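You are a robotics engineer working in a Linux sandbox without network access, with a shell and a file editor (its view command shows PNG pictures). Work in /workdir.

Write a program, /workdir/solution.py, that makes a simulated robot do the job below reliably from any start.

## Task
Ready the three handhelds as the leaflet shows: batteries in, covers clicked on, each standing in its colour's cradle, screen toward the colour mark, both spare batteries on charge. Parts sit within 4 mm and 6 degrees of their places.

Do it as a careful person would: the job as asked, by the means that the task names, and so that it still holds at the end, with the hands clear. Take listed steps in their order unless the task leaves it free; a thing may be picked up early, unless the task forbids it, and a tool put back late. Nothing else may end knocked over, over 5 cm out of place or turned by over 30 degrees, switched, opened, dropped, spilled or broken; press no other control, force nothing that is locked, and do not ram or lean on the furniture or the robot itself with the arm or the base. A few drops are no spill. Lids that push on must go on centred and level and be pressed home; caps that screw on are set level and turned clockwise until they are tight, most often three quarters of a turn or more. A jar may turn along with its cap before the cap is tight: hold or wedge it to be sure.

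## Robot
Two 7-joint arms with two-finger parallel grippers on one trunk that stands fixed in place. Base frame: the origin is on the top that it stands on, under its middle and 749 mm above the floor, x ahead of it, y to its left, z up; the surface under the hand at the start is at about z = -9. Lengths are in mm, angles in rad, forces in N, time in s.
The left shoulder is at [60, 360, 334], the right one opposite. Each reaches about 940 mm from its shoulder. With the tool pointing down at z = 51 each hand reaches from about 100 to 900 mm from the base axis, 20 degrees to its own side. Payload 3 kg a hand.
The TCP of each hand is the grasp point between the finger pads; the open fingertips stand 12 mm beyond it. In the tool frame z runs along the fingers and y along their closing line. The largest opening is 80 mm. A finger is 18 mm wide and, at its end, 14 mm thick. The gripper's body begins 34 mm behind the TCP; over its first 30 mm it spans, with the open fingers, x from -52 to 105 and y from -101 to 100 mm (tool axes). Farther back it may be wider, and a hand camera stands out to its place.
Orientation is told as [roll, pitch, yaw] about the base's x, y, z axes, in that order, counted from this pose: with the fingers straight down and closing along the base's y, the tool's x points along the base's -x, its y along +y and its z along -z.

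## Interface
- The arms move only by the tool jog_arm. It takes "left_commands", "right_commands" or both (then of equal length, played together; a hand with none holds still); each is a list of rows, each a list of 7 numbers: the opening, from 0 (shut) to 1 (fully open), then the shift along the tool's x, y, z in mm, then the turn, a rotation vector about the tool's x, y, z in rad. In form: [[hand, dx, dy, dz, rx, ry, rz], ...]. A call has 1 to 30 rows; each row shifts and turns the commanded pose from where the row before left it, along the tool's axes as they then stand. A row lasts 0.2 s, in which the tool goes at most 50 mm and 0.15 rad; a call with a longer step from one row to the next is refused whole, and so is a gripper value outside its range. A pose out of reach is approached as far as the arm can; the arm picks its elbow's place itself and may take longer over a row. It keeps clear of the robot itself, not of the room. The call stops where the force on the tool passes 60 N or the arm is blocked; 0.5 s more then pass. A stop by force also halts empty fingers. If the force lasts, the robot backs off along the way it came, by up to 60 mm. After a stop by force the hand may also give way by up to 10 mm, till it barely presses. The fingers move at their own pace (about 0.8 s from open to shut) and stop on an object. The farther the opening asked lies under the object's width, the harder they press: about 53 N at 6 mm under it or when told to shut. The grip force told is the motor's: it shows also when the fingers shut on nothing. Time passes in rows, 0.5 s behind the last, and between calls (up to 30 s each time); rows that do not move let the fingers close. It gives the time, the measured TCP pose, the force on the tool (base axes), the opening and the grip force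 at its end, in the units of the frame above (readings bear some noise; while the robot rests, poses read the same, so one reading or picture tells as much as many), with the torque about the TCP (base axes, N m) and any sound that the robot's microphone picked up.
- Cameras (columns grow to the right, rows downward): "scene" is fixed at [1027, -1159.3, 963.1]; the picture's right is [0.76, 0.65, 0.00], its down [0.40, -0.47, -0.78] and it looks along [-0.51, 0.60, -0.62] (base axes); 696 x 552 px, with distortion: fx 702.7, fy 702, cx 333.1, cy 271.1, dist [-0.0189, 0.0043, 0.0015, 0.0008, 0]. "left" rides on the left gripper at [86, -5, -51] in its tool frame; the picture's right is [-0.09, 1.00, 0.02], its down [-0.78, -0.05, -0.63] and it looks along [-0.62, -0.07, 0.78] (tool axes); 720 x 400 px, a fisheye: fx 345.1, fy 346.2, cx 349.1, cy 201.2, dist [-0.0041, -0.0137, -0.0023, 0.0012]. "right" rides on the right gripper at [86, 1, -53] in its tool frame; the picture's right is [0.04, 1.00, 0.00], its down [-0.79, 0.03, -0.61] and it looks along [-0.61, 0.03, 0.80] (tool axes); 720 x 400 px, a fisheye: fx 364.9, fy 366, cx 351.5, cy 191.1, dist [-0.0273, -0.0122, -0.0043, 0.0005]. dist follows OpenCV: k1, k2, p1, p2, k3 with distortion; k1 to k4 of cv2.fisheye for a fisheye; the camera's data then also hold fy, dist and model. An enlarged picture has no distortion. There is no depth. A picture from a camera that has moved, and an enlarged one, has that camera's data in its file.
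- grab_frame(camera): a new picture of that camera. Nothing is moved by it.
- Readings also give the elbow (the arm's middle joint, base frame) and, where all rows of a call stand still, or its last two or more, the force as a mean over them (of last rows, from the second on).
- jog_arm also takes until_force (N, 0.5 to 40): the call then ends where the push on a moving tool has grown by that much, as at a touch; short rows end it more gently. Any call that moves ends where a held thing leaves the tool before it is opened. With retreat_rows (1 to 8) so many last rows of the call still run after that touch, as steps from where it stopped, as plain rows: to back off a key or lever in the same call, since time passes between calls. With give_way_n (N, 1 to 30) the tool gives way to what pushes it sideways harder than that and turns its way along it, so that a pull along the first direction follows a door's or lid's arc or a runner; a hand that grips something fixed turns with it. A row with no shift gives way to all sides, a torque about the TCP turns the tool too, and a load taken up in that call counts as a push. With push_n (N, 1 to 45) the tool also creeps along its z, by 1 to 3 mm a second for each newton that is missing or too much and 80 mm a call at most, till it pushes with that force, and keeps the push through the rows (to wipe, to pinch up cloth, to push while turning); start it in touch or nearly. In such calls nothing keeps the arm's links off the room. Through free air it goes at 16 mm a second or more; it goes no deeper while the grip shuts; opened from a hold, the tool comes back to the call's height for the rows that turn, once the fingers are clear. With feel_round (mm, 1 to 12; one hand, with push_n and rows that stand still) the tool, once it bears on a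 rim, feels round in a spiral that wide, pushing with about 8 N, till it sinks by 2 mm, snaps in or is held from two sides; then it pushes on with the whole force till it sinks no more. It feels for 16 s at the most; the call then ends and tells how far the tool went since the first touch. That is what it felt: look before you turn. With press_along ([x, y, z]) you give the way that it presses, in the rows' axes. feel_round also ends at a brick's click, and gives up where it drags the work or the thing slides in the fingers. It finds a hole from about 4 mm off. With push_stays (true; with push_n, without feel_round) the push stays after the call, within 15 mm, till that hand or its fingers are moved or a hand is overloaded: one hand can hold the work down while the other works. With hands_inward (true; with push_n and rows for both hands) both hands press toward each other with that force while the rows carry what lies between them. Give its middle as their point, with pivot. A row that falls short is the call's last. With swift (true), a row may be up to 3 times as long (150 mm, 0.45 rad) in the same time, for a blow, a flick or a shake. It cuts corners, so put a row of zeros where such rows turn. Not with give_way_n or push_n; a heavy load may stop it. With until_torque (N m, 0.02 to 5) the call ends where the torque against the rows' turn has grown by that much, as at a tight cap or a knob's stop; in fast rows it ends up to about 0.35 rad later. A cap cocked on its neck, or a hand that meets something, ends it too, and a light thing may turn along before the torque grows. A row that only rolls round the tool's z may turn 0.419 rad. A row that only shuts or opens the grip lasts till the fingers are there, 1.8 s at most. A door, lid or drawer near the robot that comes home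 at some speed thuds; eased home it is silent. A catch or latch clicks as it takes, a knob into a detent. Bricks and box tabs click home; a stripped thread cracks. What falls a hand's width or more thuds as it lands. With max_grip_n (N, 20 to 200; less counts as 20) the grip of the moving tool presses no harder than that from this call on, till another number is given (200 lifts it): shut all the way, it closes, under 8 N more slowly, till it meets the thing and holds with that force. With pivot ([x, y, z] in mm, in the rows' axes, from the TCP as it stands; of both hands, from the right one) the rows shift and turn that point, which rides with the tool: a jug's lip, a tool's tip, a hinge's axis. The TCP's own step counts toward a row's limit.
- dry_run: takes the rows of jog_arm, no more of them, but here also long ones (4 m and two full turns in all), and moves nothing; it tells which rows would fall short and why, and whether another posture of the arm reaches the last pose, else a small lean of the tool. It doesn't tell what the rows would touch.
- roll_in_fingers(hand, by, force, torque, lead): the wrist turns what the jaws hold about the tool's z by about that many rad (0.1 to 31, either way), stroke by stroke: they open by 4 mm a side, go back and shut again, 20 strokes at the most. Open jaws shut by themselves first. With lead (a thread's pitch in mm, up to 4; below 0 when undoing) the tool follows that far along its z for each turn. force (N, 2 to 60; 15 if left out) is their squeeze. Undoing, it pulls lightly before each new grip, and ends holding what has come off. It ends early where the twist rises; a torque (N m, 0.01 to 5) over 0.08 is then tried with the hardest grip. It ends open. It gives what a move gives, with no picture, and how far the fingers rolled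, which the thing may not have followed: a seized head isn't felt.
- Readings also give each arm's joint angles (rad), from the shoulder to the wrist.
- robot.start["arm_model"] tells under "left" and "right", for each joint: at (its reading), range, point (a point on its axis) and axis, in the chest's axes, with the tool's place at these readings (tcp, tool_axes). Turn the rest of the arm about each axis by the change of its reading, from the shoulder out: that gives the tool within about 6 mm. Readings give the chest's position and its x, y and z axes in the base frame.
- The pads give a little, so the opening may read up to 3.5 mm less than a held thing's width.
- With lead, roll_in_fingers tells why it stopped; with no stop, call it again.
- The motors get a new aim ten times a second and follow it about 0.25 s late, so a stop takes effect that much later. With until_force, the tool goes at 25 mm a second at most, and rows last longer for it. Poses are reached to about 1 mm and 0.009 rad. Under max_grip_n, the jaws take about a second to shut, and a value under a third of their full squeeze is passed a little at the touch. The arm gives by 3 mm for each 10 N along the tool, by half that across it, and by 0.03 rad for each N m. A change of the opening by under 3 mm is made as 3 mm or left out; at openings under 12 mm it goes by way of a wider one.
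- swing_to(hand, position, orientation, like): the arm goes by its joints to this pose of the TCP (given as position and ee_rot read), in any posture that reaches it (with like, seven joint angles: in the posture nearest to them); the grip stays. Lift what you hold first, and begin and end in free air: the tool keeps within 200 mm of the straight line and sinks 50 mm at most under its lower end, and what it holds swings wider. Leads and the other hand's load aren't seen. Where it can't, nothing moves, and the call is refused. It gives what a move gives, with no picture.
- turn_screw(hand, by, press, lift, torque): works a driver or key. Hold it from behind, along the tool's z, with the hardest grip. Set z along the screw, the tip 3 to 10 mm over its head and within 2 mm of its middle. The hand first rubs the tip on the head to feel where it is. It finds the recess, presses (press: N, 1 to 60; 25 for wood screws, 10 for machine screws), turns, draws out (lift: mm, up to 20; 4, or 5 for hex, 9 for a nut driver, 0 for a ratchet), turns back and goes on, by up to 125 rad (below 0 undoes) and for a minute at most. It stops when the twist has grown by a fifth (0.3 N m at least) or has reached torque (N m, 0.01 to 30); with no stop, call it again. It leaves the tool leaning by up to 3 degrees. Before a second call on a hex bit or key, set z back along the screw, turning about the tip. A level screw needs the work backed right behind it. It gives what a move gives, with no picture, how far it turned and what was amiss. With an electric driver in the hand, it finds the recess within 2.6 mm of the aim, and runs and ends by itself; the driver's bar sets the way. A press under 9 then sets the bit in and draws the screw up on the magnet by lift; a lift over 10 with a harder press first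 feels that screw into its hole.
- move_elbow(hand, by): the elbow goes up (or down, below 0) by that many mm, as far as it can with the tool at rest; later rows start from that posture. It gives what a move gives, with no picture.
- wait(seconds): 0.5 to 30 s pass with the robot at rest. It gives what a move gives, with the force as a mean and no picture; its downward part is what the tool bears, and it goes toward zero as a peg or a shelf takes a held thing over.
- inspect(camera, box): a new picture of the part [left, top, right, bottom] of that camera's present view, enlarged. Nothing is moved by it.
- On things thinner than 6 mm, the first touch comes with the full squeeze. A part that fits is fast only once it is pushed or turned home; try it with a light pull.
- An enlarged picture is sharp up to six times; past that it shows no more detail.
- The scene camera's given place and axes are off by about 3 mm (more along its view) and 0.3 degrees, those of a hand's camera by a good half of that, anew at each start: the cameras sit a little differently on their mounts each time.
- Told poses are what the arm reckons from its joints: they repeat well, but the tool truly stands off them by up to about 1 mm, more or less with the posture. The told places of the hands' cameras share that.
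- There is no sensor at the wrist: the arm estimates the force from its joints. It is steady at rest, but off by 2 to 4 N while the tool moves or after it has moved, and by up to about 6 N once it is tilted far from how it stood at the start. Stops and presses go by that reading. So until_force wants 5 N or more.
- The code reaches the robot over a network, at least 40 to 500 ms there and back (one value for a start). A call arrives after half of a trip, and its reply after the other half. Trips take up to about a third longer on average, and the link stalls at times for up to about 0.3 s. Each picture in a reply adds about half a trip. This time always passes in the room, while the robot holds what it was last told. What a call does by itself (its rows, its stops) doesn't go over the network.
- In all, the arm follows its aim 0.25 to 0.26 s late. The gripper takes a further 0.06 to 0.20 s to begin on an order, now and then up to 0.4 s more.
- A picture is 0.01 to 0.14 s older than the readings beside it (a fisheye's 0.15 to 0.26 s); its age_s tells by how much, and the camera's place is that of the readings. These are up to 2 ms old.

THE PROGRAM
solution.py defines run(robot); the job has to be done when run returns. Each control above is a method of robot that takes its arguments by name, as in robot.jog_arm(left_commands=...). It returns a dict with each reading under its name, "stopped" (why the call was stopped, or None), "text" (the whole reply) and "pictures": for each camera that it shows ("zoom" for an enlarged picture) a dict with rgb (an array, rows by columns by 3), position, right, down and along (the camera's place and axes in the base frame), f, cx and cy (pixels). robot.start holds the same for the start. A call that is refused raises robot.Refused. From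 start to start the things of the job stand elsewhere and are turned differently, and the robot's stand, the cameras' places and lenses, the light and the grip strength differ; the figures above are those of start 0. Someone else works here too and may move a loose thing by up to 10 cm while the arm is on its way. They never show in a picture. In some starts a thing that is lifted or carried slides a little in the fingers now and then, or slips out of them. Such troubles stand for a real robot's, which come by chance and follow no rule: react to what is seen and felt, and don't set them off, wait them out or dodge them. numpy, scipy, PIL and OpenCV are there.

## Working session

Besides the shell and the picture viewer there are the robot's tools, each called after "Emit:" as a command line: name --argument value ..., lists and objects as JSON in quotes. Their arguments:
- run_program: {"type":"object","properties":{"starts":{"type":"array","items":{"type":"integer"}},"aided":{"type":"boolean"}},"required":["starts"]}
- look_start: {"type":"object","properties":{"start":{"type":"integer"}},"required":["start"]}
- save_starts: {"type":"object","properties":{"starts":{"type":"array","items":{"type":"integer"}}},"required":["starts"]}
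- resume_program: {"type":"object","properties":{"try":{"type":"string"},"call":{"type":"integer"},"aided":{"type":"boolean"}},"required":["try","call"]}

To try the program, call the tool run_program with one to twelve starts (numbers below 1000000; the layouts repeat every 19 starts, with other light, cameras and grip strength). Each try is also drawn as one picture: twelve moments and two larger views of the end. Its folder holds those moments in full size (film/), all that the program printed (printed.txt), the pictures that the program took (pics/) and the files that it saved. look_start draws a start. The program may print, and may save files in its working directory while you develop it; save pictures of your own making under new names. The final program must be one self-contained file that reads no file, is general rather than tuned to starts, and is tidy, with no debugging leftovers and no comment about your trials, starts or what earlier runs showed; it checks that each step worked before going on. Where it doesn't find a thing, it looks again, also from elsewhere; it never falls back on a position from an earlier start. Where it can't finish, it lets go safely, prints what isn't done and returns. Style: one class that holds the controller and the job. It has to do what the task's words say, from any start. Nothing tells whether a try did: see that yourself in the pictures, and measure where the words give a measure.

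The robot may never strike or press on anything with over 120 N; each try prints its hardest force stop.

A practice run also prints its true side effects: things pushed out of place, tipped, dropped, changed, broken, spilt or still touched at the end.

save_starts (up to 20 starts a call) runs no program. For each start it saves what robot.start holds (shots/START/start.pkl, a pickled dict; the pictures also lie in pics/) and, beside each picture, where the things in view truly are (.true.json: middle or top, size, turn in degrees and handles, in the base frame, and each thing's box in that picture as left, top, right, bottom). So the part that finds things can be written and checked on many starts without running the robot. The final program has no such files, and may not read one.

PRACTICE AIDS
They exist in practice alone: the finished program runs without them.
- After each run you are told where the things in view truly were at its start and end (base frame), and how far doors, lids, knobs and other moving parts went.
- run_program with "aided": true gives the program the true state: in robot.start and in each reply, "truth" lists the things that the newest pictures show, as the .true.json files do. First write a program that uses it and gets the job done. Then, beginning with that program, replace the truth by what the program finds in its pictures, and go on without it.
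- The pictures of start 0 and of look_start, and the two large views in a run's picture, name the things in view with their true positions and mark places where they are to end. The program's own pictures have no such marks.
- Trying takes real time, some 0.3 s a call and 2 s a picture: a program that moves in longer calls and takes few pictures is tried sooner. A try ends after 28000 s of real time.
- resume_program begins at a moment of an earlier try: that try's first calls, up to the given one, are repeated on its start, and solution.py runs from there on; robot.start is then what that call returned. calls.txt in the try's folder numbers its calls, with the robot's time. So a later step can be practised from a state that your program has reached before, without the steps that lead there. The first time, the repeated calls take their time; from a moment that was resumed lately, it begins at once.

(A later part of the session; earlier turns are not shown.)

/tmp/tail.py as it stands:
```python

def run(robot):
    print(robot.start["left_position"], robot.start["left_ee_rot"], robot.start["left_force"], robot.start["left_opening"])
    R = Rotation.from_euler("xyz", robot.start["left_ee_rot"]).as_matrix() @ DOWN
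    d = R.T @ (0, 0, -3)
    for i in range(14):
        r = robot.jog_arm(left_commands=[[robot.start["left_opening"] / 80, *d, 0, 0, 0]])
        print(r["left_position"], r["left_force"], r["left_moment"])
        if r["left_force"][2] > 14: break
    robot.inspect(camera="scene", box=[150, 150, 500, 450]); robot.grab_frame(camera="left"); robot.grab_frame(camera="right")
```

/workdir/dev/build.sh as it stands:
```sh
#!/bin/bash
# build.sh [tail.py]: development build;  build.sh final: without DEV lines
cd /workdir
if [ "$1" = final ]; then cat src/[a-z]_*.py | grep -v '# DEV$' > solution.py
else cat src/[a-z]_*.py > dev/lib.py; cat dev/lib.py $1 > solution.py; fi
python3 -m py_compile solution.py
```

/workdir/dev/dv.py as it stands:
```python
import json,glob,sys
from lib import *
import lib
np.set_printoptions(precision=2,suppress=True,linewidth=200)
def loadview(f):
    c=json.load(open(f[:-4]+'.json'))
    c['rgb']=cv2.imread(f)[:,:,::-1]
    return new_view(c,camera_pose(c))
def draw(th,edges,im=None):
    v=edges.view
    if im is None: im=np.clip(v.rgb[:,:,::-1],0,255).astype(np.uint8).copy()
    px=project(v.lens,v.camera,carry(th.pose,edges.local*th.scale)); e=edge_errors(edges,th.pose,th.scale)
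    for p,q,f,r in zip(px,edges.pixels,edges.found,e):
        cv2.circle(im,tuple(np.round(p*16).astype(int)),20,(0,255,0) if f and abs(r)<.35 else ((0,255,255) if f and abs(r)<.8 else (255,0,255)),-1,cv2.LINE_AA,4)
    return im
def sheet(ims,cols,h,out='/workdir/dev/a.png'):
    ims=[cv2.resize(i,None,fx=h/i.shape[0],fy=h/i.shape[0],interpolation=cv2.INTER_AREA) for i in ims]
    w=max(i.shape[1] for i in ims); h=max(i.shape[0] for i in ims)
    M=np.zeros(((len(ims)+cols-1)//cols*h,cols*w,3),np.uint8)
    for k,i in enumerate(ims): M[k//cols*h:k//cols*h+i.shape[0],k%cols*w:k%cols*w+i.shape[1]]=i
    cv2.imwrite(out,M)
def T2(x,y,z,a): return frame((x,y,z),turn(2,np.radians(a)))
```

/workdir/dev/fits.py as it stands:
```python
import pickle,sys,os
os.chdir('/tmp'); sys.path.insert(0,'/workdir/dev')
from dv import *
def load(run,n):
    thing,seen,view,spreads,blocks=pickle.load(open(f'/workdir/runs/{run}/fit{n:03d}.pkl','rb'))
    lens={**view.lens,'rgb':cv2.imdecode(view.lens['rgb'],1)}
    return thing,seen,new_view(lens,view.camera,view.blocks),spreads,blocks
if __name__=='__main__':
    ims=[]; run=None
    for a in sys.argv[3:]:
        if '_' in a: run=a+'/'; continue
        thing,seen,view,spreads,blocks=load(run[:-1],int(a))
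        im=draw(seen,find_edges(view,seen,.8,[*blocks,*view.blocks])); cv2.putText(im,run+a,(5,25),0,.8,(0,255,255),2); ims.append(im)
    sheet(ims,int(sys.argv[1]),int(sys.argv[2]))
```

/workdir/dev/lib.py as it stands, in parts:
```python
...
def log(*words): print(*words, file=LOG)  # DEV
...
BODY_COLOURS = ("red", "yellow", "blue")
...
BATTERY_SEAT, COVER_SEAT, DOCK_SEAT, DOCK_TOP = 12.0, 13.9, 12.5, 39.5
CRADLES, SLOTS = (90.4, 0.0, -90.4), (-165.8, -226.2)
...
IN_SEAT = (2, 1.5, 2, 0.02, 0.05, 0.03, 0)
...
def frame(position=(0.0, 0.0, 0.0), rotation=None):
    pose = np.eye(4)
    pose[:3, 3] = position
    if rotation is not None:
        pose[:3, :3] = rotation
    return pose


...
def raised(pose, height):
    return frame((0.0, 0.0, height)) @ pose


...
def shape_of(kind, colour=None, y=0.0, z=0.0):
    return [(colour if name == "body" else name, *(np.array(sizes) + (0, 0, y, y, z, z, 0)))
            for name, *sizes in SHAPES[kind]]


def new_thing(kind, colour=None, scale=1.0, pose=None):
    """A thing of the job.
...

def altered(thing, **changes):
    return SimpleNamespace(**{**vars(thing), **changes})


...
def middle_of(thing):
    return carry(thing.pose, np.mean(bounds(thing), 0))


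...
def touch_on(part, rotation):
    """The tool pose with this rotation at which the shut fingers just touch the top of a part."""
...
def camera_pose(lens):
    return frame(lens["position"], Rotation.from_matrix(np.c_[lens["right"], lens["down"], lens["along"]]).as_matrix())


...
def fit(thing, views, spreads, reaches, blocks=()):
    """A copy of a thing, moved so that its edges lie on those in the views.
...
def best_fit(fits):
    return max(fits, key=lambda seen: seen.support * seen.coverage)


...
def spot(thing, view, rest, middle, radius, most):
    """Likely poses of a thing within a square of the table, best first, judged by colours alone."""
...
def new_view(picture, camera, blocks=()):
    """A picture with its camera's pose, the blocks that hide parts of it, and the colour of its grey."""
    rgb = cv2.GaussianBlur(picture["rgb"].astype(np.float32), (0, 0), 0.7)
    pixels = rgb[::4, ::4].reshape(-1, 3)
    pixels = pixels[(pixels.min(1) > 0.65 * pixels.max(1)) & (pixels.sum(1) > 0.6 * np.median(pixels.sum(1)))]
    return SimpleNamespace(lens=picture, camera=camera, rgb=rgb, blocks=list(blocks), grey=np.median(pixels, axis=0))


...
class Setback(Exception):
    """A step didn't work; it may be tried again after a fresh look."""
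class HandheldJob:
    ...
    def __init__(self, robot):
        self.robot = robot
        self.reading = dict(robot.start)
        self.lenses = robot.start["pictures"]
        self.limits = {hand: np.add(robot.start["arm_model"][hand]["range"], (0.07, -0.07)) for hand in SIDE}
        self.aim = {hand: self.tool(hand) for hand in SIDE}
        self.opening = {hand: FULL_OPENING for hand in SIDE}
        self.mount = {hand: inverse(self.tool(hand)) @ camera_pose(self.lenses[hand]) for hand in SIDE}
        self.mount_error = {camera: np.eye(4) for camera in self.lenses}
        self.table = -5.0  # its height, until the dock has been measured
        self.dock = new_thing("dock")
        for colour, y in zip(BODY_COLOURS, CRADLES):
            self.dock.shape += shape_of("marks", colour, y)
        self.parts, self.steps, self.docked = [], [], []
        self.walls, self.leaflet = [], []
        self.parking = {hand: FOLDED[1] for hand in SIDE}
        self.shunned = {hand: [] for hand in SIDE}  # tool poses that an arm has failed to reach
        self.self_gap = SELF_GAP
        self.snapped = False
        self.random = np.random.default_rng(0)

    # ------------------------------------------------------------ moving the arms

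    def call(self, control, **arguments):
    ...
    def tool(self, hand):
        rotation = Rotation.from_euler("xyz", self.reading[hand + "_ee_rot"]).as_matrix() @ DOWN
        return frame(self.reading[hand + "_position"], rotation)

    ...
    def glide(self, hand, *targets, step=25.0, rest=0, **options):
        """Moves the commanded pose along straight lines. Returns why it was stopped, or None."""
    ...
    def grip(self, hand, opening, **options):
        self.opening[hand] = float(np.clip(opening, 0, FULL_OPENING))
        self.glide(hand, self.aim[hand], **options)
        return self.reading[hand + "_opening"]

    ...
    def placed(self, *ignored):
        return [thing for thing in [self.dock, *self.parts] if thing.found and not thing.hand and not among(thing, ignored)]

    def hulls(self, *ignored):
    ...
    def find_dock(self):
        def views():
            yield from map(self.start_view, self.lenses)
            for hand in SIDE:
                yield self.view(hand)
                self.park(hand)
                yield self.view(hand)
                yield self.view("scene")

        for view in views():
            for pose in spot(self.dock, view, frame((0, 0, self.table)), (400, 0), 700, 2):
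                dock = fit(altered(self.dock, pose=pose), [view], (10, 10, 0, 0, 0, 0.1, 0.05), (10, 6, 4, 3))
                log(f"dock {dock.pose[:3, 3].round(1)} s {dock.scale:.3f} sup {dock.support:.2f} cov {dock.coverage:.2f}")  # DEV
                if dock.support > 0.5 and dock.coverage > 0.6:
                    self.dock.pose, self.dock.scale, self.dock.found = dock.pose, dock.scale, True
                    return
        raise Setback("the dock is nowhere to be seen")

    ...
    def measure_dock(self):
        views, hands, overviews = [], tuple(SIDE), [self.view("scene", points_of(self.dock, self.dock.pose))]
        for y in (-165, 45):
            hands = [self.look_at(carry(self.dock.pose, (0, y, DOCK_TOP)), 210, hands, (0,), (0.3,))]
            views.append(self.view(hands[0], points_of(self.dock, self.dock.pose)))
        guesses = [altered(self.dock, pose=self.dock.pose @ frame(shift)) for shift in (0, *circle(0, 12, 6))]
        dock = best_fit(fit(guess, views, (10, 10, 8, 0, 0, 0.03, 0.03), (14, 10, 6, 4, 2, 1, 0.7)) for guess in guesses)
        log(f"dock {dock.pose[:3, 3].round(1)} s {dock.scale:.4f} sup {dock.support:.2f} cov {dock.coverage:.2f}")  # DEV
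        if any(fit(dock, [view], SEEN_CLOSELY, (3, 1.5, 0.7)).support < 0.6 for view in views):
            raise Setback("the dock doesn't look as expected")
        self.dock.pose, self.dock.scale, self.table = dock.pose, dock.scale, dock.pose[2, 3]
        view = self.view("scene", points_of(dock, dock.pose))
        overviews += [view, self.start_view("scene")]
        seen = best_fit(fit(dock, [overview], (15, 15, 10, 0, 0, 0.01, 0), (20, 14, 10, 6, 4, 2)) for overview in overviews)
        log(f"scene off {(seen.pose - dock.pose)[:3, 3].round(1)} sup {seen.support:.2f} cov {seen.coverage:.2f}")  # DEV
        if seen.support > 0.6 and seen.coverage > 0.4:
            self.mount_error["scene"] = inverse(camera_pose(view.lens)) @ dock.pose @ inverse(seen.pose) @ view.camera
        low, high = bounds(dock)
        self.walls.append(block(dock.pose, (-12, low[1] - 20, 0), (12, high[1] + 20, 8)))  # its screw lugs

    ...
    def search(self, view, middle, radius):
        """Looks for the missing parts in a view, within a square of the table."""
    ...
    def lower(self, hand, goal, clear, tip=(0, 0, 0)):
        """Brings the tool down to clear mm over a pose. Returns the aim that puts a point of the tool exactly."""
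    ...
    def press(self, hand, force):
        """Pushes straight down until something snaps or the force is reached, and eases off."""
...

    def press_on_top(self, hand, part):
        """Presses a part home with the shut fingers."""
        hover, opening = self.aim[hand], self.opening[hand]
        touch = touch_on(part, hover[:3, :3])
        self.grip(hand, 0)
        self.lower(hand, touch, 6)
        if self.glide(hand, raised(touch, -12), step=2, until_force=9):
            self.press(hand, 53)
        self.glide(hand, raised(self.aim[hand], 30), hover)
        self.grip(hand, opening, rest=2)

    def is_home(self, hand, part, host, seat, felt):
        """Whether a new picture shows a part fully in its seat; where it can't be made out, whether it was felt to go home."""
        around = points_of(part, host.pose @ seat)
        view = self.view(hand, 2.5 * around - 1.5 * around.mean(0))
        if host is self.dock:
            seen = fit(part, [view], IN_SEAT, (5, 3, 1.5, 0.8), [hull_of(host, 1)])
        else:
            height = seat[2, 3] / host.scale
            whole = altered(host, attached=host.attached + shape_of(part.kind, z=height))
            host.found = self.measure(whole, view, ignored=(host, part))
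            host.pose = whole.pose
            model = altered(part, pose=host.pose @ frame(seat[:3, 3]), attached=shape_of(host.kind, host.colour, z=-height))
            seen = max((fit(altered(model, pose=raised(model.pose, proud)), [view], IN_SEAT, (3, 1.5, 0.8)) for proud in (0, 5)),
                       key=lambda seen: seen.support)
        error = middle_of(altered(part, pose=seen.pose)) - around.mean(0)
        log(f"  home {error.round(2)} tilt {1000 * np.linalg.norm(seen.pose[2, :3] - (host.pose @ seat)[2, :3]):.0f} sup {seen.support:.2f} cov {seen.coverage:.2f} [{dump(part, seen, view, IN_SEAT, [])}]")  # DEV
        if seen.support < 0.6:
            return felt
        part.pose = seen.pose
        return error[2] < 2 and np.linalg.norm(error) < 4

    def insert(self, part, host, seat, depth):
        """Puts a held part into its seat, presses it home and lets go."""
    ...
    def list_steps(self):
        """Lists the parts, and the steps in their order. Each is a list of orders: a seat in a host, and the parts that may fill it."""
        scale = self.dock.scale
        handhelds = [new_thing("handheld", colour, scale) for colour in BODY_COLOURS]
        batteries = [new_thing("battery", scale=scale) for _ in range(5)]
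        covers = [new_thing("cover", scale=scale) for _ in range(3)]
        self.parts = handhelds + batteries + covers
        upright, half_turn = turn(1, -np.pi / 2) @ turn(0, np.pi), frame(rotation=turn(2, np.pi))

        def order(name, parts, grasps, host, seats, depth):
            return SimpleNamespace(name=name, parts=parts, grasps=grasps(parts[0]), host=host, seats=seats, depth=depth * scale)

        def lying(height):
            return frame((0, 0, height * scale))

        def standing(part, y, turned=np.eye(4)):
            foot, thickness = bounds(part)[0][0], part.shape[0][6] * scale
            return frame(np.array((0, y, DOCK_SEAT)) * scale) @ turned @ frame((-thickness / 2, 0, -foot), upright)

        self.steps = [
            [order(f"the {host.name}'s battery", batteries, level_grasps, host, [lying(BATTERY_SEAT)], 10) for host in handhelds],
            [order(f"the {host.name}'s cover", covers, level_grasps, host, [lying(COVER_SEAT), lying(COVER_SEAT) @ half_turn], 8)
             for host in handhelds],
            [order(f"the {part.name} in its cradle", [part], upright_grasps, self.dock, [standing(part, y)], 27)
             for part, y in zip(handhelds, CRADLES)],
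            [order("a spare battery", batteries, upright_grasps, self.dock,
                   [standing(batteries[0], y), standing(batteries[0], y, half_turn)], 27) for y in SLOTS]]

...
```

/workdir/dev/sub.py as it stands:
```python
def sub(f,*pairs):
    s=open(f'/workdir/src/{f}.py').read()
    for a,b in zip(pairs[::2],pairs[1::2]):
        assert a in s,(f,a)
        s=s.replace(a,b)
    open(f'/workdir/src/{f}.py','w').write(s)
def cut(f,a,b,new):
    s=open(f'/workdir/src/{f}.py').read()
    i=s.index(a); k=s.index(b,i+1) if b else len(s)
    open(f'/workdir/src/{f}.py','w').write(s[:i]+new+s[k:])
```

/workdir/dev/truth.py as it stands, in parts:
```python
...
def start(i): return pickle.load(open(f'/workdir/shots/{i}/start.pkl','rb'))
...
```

```bash
cd /workdir && python3 dev/fits.py 3 520 035_start97 33 34 39; grep -h "  home" runs/03[2-5]*/log.txt | python3 -c "
import sys,re,numpy as np
A=np.array([[float(x) for x in re.findall(r'-?\d+\.?\d*',l)[:6]] for l in sys.stdin]); print(len(A)); print(np.percentile(A,[1,5,50,95,99],axis=0).round(2)); print(A[A[:,2]>1.5])"
```

```text
491
[[-1.82 -3.21 -2.02  1.    0.81  0.51]
 [-1.1  -1.68 -1.48  2.    0.88  0.52]
 [ 0.05 -0.12  0.28  7.    0.99  1.  ]
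 [ 1.25  0.91  1.28 17.5   1.    1.  ]
 [ 2.27  2.53  1.64 25.    1.    1.  ]]
[[ 6.70e-01 -2.80e-01  1.90e+00  2.00e+01  9.20e-01  1.00e+00]
 [ 3.40e-01  4.00e-02  1.54e+00  6.00e+00  9.50e-01  1.00e+00]
 [ 1.40e-01 -2.10e-01  1.67e+00  2.30e+01  9.90e-01  1.00e+00]
 [-3.80e-01  1.50e-01  1.51e+00  2.00e+00  1.00e+00  1.00e+00]
 [-4.40e-01  2.14e+00  1.62e+00  1.50e+01  9.50e-01  1.00e+00]
 [-7.10e-01 -3.40e-01  1.67e+00  1.00e+01  9.90e-01  1.00e+00]
 [-1.16e+00 -7.10e-01  1.64e+00  1.60e+01  1.00e+00  1.00e+00]
 [ 1.13e+00  2.67e+00  4.70e+00  5.30e+01  9.80e-01  1.00e+00]
 [ 5.10e-01  2.40e+00  4.02e+00  5.10e+01  9.80e-01  1.00e+00]]
```

View /workdir/dev/a.png

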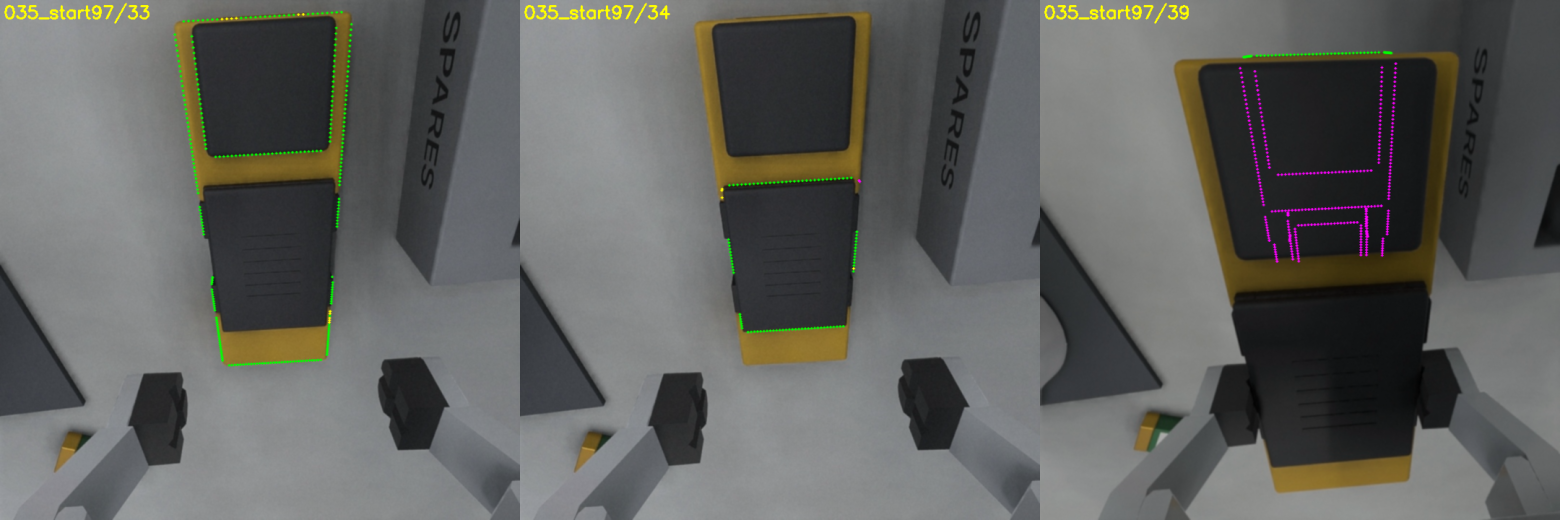

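```bash
cd /workdir && cat > dev/t97.py <<'E'
import sys,re,glob; sys.path.insert(0,'/workdir/dev')
from fits import *
R=[]
for d in sorted(glob.glob('/workdir/runs/03[2345]_*')):
    run=d.split('/')[-1]; L=open(d+'/log.txt').read().splitlines(); mode=None
    for l in L:
        if l.startswith('insert'): mode=l.split()[1]
        m=re.search(r'\[(\d+)\]$',l)
        if m and mode=='cover' and l.startswith('  home'):
            n=int(m[1]); h=load(run,n-1)[1]; th,seen,view,sp,bl=load(run,n)
            pose=h.pose@frame((0,0,COVER_SEAT*h.scale)); model=altered(seen,pose=pose); row=[]
            for proud,s in ((0,IN_SEAT),(5,IN_SEAT),(0,(1,1,0.01,0,0,.02,0))):
                f=fit(altered(model,pose=raised(pose,proud)),[view],s,(3,1.5,.8)); row+=[*(middle_of(f)-middle_of(model))[2:],np.linalg.norm(middle_of(f)-middle_of(model)),f.support]
            R.append(row)
            if run=='035_start97' or row[0]>1.5 or row[-1]<.8: print(run,n,np.round(row,2))
print(np.percentile(R,[0,5,50,95,100],axis=0).round(2))
E
python3 dev/t97.py
```

```text
032_start89 25 [1.36 1.39 1.   1.74 1.8  1.   0.   0.51 0.66]
035_start97 24 [0.15 0.24 0.87 2.91 3.34 0.81 0.   0.25 0.87]
035_start97 29 [0.59 0.78 0.99 1.57 1.91 0.98 0.   0.16 0.99]
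035_start97 34 [0.6  0.7  0.9  5.31 6.13 0.98 0.   0.05 0.89]
035_start97 36 [0.86 1.01 0.97 5.15 5.96 0.98 0.   0.04 0.95]
[[0.06 0.14 0.87 0.47 0.52 0.81 0.   0.01 0.66]
 [0.18 0.23 0.97 0.55 0.64 0.96 0.   0.03 0.97]
 [0.4  0.49 1.   0.98 1.17 0.99 0.   0.13 0.99]
 [0.87 1.06 1.   2.3  2.67 1.   0.   0.27 1.  ]
 [1.36 1.39 1.   5.31 6.13 1.   0.   0.51 1.  ]]
```

```bash
cd /workdir && cat > /tmp/e.py <<'E'
exec(open('dev/sub.py').read())
cut('i_handle','    def press_on_top','    def is_home','''    def press_on_top(self, hand, part, home):
        """Presses on a part with the shut fingers. Returns whether they then feel its top as high as it is at home."""
        hover, opening = self.aim[hand], self.opening[hand]
        touch = touch_on(part, hover[:3, :3])
        self.grip(hand, 0)
        self.lower(hand, touch, 6)
        touched = self.glide(hand, raised(touch, -12), step=2, until_force=9)
        if touched:
            self.press(hand, 53)
        proud = (self.tool(hand) - touch_on(altered(part, pose=home), hover[:3, :3]))[2, 3]
        log(f"    on top {proud:.1f}")  # DEV
        self.glide(hand, raised(self.aim[hand], 30), hover)
        self.grip(hand, opening, rest=2)
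        return touched and abs(proud) < 2.5

''')
sub('i_handle','''            seen = max((fit(altered(model, pose=raised(model.pose, proud)), [view], IN_SEAT, (3, 1.5, 0.8)) for proud in (0, 5)),
                       key=lambda seen: seen.support)
''','''            guesses = [model] if self.snapped else [model, altered(model, pose=raised(model.pose, 5))]
            seen = max((fit(guess, [view], IN_SEAT, (3, 1.5, 0.8)) for guess in guesses), key=lambda seen: seen.support)
''','''            self.snapped = False
            if host.found:
                self.press_on_top(hand, part)
            if not self.is_home(hand, part, host, seat, self.snapped):
''','''            felt = host.found and self.press_on_top(hand, part, host.pose @ seat) and (self.snapped or part.kind != "cover")
            if not (felt or self.is_home(hand, part, host, seat, self.snapped)):
''')
E
python3 /tmp/e.py; dev/build.sh; cat dev/brief.sh; dev/brief.sh 035_start1 110 12;  dev/brief.sh 035_start8 110 12
```

```text
#!/bin/bash
# brief.sh RUNPREFIX: only the unusual lines of the logs
for d in /workdir/runs/$1*; do echo "== $(basename $d): inserts $(grep -c '^insert' $d/log.txt) reloc $(grep -c '^relocate' $d/log.txt) searches $(grep -c '^search' $d/log.txt)"
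grep -E "SETBACK|JAM|gone|t=[0-9.]* (jog|swing|wait)" $d/log.txt | grep -v "\['heard: snap'\]" | tr -s ' ' | cut -c1-${2:-150} | uniq -c | head -${3:-12}; done
== 035_start106: inserts 11 reloc 3 searches 8
      1 SETBACK no hand gets at the parts
== 035_start110: inserts 11 reloc 4 searches 6
== 035_start112: inserts 11 reloc 6 searches 8
      1 SETBACK the fingers missed the battery
== 035_start117: inserts 11 reloc 4 searches 5
== 035_start118: inserts 11 reloc 5 searches 6
== 035_start120: inserts 11 reloc 5 searches 6
== 035_start122: inserts 11 reloc 3 searches 28
== 035_start123: inserts 11 reloc 5 searches 6
      1  t=241.6 swing_to ['stopped (left hand): the held thing left the tool; the commanded pose is now the measured 
      1 SETBACK the left arm was stopped on its way
== 035_start124: inserts 11 reloc 4 searches 10
      1 SETBACK the fingers missed the battery
      1  t=602.8 jog_arm ['stopped in row 2 (left hand): the held thing left the tool; the commanded pose is now the m
      1 SETBACK the battery isn't in the fingers
== 035_start81: inserts 11 reloc 3 searches 5
      1 SETBACK the fingers missed the battery
== 035_start83: inserts 11 reloc 4 searches 6
```

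```bash
cd /workdir && grep -B6 -A6 "no hand gets" runs/035_start106/log.txt | grep -v -E "lower|see|grip" | cut -c1-120; echo; grep -E "^search|spot|examine" runs/035_start122/log.txt | cut -c1-70 | tr -s ' ' | awk '/^search/{s=$0;next}{print s " |" $0}' | tail -12; cat src/d_geom.py | sed -n 1,144p | grep -E "^def |^[A-Z_]+ =" 
```

```text
    in [-0.48  0.25  0.07] [-0.3 -0.5  0.7]
    press [-0.4 -0.2 -0.1] [-3.3 -0.5 12.2] False
  home [-0.61  0.7  -0.24] tilt 12 sup 0.99 cov 0.52 [56]
choose cost inf None
SETBACK no hand gets at the parts
search scene [ 79. 481.  -2.]
  spot battery [ 79. 481.   5.] sup 0.88 cov 1.00
choose cost inf None
shove battery left 80.0 [ 79. 481.   5.] by [  3. 130.   0.] t=618.5

search scene [ 336. -230. -8.] | spot cover [173. -11. -1.] sup 0.97 cov 1.00
search scene [ 336. -230. -8.] | spot cover [89. 36. -1.] sup 0.68 cov 0.42
search scene [ 336. -230. -8.] | spot cover [ 374. -293. -1.] sup 0.87 cov 0.19
search hand [ 336. -230. -8.] | spot red handheld [ 367. -292. 5.] sup 0.94 cov 1.00
search hand [ 336. -230. -8.] | spot red handheld [ 366. -288. 5.] sup 0.53 cov 1.00
search hand [ 336. -230. -8.] | spot battery [ 360. -414. -2.] sup 1.00 cov 1.00
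search hand [ 336. -230. -8.] | spot battery [ 399. -515. -2.] sup 0.98 cov 1.00
search hand [ 336. -230. -8.] | spot cover [ 506. -493. -1.] sup 0.85 cov 1.00
search scene [ 562. -509. -8.] | spot cover [ 840. -206. -1.] sup 0.67 cov 0.11
search hand [ 562. -509. -8.] | spot battery [ 560. -597. -2.] sup 0.90 cov 1.00
search hand [ 562. -509. -8.] | spot cover [ 759. -361. -1.] sup 1.00 cov 1.00
search hand [ 262. -122. -8.] | spot battery [84. 36. -2.] sup 0.86 cov 0.59
def turn(axis, angle):
def frame(position=(0.0, 0.0, 0.0), rotation=None):
def inverse(pose):
def carry(pose, points):
def raised(pose, height):
def rotvec(matrix):
def spin(vector):
def unit(vectors):
def gap(first, second):
def lies_over(pose, other):
def circle(middle, radius, count=8):
def block(pose, low, high):
def clearance(centres, radii, blocks):
def ball_gap(first, first_radii, second, second_radii):
DOWN = np.diag([-1.0, 1.0, -1.0])  # the tool's axes at zero roll, pitch and yaw
PLATES = [block(frame((60, y, 0)), (-168, -100, -20), (97, 100, 0)) for y in (-360, 360)]
STAND = [  # the robot's feet, their plates and the mast between them
def link_frames(hand, joints):
def tool_pose(hand, joints):
def solve_arm(hand, pose, limits):
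```

```bash
cd /workdir && cat > /tmp/e.py <<'E'
exec(open('dev/sub.py').read())
sub('e_things','''def altered(thing''','''def possible_docks():
    """The dock with its colour marks in each order."""
    for colours in itertools.permutations(BODY_COLOURS):
        dock = new_thing("dock")
        dock.cradles = dict(zip(colours, CRADLES))
        dock.shape += [box for colour, y in dock.cradles.items() for box in shape_of("marks", colour, y)]
        yield dock


def altered(thing''')
sub('f_arm','''        for colour, y in zip(BODY_COLOURS, CRADLES):
            self.dock.shape += shape_of("marks", colour, y)
''','')
cut('g_look','''            for pose in spot(self.dock, view''','''        raise Setback("the dock is nowhere''','''            docks = [fit(altered(dock, pose=pose, found=True), [view], (10, 10, 0, 0, 0, 0.1, 0.05), (10, 6, 4, 3))
                     for dock in possible_docks() for pose in spot(dock, view, frame((0, 0, self.table)), (400, 0), 700, 2)]
            log("docks", [(round(dock.support, 2), round(dock.coverage, 2)) for dock in docks if dock.support > 0.4])  # DEV
            docks = [dock for dock in docks if dock.support > 0.5 and dock.coverage > 0.6]
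            if docks:
                self.dock = best_fit(docks)
                return
''')
sub('g_look','''        log(f"dock {dock.pose[:3, 3].round(1)} s {dock.scale:.4f}''','''        dock = best_fit(fit(altered(other, pose=dock.pose, scale=dock.scale, found=True), views, (0,) * 7, (3,))
                        for other in possible_docks())
        log(f"dock {dock.pose[:3, 3].round(1)} s {dock.scale:.4f} {list(dock.cradles)}''',
'''        self.dock.pose, self.dock.scale, self.table = dock.pose, dock.scale, dock.pose[2, 3]
''','''        self.dock, self.table = altered(dock, edges=None), dock.pose[2, 3]
''')
sub('j_job','''[standing(part, y)], 27)
             for part, y in zip(handhelds, CRADLES)],''','''
                   [standing(part, self.dock.cradles[part.colour])], 27) for part in handhelds],''',
'self.dock, \n','self.dock,\n')
E
python3 /tmp/e.py; dev/build.sh; cat > dev/tdock.py <<'E'
import sys,os,time,pickle; os.chdir('/tmp'); sys.path.insert(0,'/workdir/dev')
from dv import *
for s in sys.argv[1:]:
    st=pickle.load(open(f'/workdir/shots/{s}/start.pkl','rb'))
    for cam,l in st['pictures'].items():
        view=new_view(l,camera_pose(l)); t=time.time()
        docks=[fit(altered(d,pose=p),[view],(10,10,0,0,0,.1,.05),(10,6,4,3)) for d in possible_docks() for p in spot(d,view,frame((0,0,-5)),(400,0),700,2)]
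        ok=[d for d in docks if d.support>.5 and d.coverage>.6]
        print(s,cam,f'{time.time()-t:.0f}s',[(''.join(c[0] for c in d.cradles),round(float(d.support),2),round(float(d.coverage),2)) for d in sorted(docks,key=lambda d:-d.support*d.coverage)[:3] if d.support>.3], 'WRONG' if ok and list(best_fit(ok).cradles)!=list(BODY_COLOURS) else '')
        if ok: 
            d=best_fit(ok); print('   ',[round(float(fit(altered(o,pose=d.pose,scale=d.scale),[view],(0,)*7,(3,)).support),2) for o in possible_docks()]) if s=='0' else 0
            break
E
(python3 dev/tdock.py $(seq 0 2 38) > /tmp/o1 & python3 dev/tdock.py $(seq 1 2 38) > /tmp/o2; wait; cat /tmp/o1 /tmp/o2)
```

```text
0 scene 6s [('ryb', 0.63, 1.0), ('ryb', 0.31, 1.0), ('byr', 0.3, 1.0)] 
1 scene 6s [('ryb', 0.82, 1.0), ('byr', 0.37, 1.0)] 
3 scene 9s [('ryb', 0.71, 1.0), ('ryb', 0.4, 1.0), ('byr', 0.4, 1.0)] 
5 scene 6s [('ryb', 0.73, 1.0), ('byr', 0.46, 1.0)] 
7 scene 7s [('ryb', 0.72, 1.0), ('byr', 0.49, 1.0), ('ryb', 0.34, 1.0)] 
9 scene 5s [('ryb', 0.82, 1.0), ('byr', 0.52, 1.0)] 
11 scene 7s [('ryb', 0.85, 1.0), ('ryb', 0.74, 1.0), ('byr', 0.47, 1.0)] 
13 scene 7s [('ryb', 0.83, 1.0), ('ryb', 0.82, 1.0), ('byr', 0.55, 1.0)] 
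15 scene 6s [('ryb', 0.81, 1.0), ('byr', 0.51, 1.0), ('ryb', 0.49, 1.0)] 
17 scene 6s [('ryb', 0.74, 1.0), ('byr', 0.51, 1.0)] 
19 scene 6s [('ryb', 0.66, 1.0), ('ryb', 0.65, 1.0), ('byr', 0.33, 1.0)] 
21 scene 6s [('ryb', 0.86, 1.0), ('byr', 0.54, 1.0), ('byr', 0.37, 1.0)] 
23 scene 6s [('ryb', 0.7, 1.0), ('byr', 0.47, 1.0), ('byr', 0.36, 1.0)] 
25 scene 5s [('ryb', 0.7, 1.0), ('byr', 0.36, 1.0)] 
27 scene 5s [('ryb', 0.69, 1.0), ('byr', 0.41, 1.0), ('ryb', 0.4, 1.0)] 
29 scene 6s [('ryb', 0.81, 1.0), ('byr', 0.5, 1.0), ('ryb', 0.45, 1.0)] 
31 scene 6s [('ryb', 0.71, 1.0), ('ryb', 0.71, 1.0), ('byr', 0.4, 1.0)] 
33 scene 7s [('ryb', 0.77, 1.0), ('ryb', 0.76, 1.0), ('byr', 0.44, 1.0)] 
35 scene 6s [('ryb', 0.81, 1.0), ('byr', 0.51, 1.0), ('byr', 0.38, 1.0)] 
37 scene 6s [('ryb', 0.78, 1.0), ('byr', 0.46, 1.0), ('ryb', 0.32, 1.0)] Traceback (most recent call last):
  File "/workdir/dev/tdock.py", line 11, in <module>
    d=best_fit(ok); print('   ',[round(float(fit(altered(o,pose=d.pose,scale=d.scale),[view],(0,)*7,(3,)).support),2) for o in possible_docks()]) if s=='0' else 0
                                             ~~~^^^^^^^^^^^^^^^^^^^^^^^^^^^^^^^^^^^^^^^^^^^^^^^^^^^^^^^^^
  File "/workdir/dev/lib.py", line 584, in fit
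    values = settle(errors, values, spreads, max(0.4 * reach, 0.6 * pixel))
  File "/workdir/dev/lib.py", line 561, in settle
    step = np.linalg.solve(slopes * weights @ slopes.T + np.eye(len(free)),
                           ~~~~~~~^~~~~~~~~
ValueError: operands could not be broadcast together with shapes (0,) (786,) 
```

```bash
cd /workdir && cat > /tmp/e.py <<'E'
exec(open('dev/sub.py').read())
sub('g_look','''        dock = best_fit(fit(altered(other, pose=dock.pose, scale=dock.scale, found=True), views, (0,) * 7, (3,))
                        for other in possible_docks())
''','','''(400, 0), 700, 2)]
''','''(400, 0), 700, 2)
                     if pose[:2, 0] @ pose[:2, 3] > 0]  # its front is toward the robot
''')
E
python3 /tmp/e.py; dev/build.sh; sed -i 's/(400,0),700,2)\]/(400,0),700,2) if p[:2,0]@p[:2,3]>0]/; /d=best_fit(ok); print/d' dev/tdock.py; (python3 dev/tdock.py $(seq 0 4 38) > /tmp/o1 & python3 dev/tdock.py $(seq 2 4 38) > /tmp/o2; wait; cat /tmp/o1 /tmp/o2)
```

```text
0 scene 7s [('ryb', 0.63, 1.0), ('ryb', 0.31, 1.0)] 
4 scene 6s [('ryb', 0.7, 1.0), ('ryb', 0.37, 1.0)] 
8 scene 6s [('ryb', 0.66, 1.0), ('ryb', 0.66, 1.0)] 
12 scene 6s [('ryb', 0.72, 1.0), ('ryb', 0.37, 1.0)] 
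16 scene 6s [('ryb', 0.64, 1.0), ('ryb', 0.32, 1.0)] 
20 scene 7s [('ryb', 0.78, 1.0)] 
24 scene 7s [('ryb', 0.81, 1.0), ('ryb', 0.32, 1.0)] 
28 scene 7s [('ryb', 0.75, 1.0)] 
32 scene 6s [('ryb', 0.84, 1.0), ('ryb', 0.84, 1.0)] 
36 scene 9s [('ryb', 0.68, 1.0), ('ryb', 0.34, 1.0)] 
2 scene 7s [('ryb', 0.8, 1.0), ('ryb', 0.37, 1.0)] 
6 scene 6s [('ryb', 0.65, 1.0), ('ryb', 0.65, 1.0)] 
10 scene 7s [('ryb', 0.87, 1.0)] 
14 scene 7s [('ryb', 0.83, 1.0)] 
18 scene 6s [('ryb', 0.67, 1.0), ('ryb', 0.3, 1.0)] 
22 scene 6s [('ryb', 0.79, 1.0), ('ryb', 0.34, 1.0)] 
26 scene 4s [('ryb', 0.75, 1.0), ('ryb', 0.38, 1.0)] 
30 scene 7s [('ryb', 0.65, 1.0), ('ryb', 0.64, 1.0)] 
34 scene 5s [('ryb', 0.79, 1.0), ('ryb', 0.36, 1.0)] 
38 scene 5s [('ryb', 0.72, 1.0)] 
```

```bash
cd /workdir && cat > /tmp/e.py <<'E'
exec(open('dev/sub.py').read())
sub('g_look','''        self.dock, self.table = altered(dock, edges=None), dock.pose[2, 3]
''','''        self.dock, self.table = dock, dock.pose[2, 3]
        dock.edges = None  # DEV
''')
E
python3 /tmp/e.py; dev/build.sh; rm -rf /tmp/src_035; cp -r src /tmp/src_035; df -h /workdir | tail -1; du -sh runs
```

```text
/dev/vda        252G   10G   72G  13% /
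8.3G	runs
```

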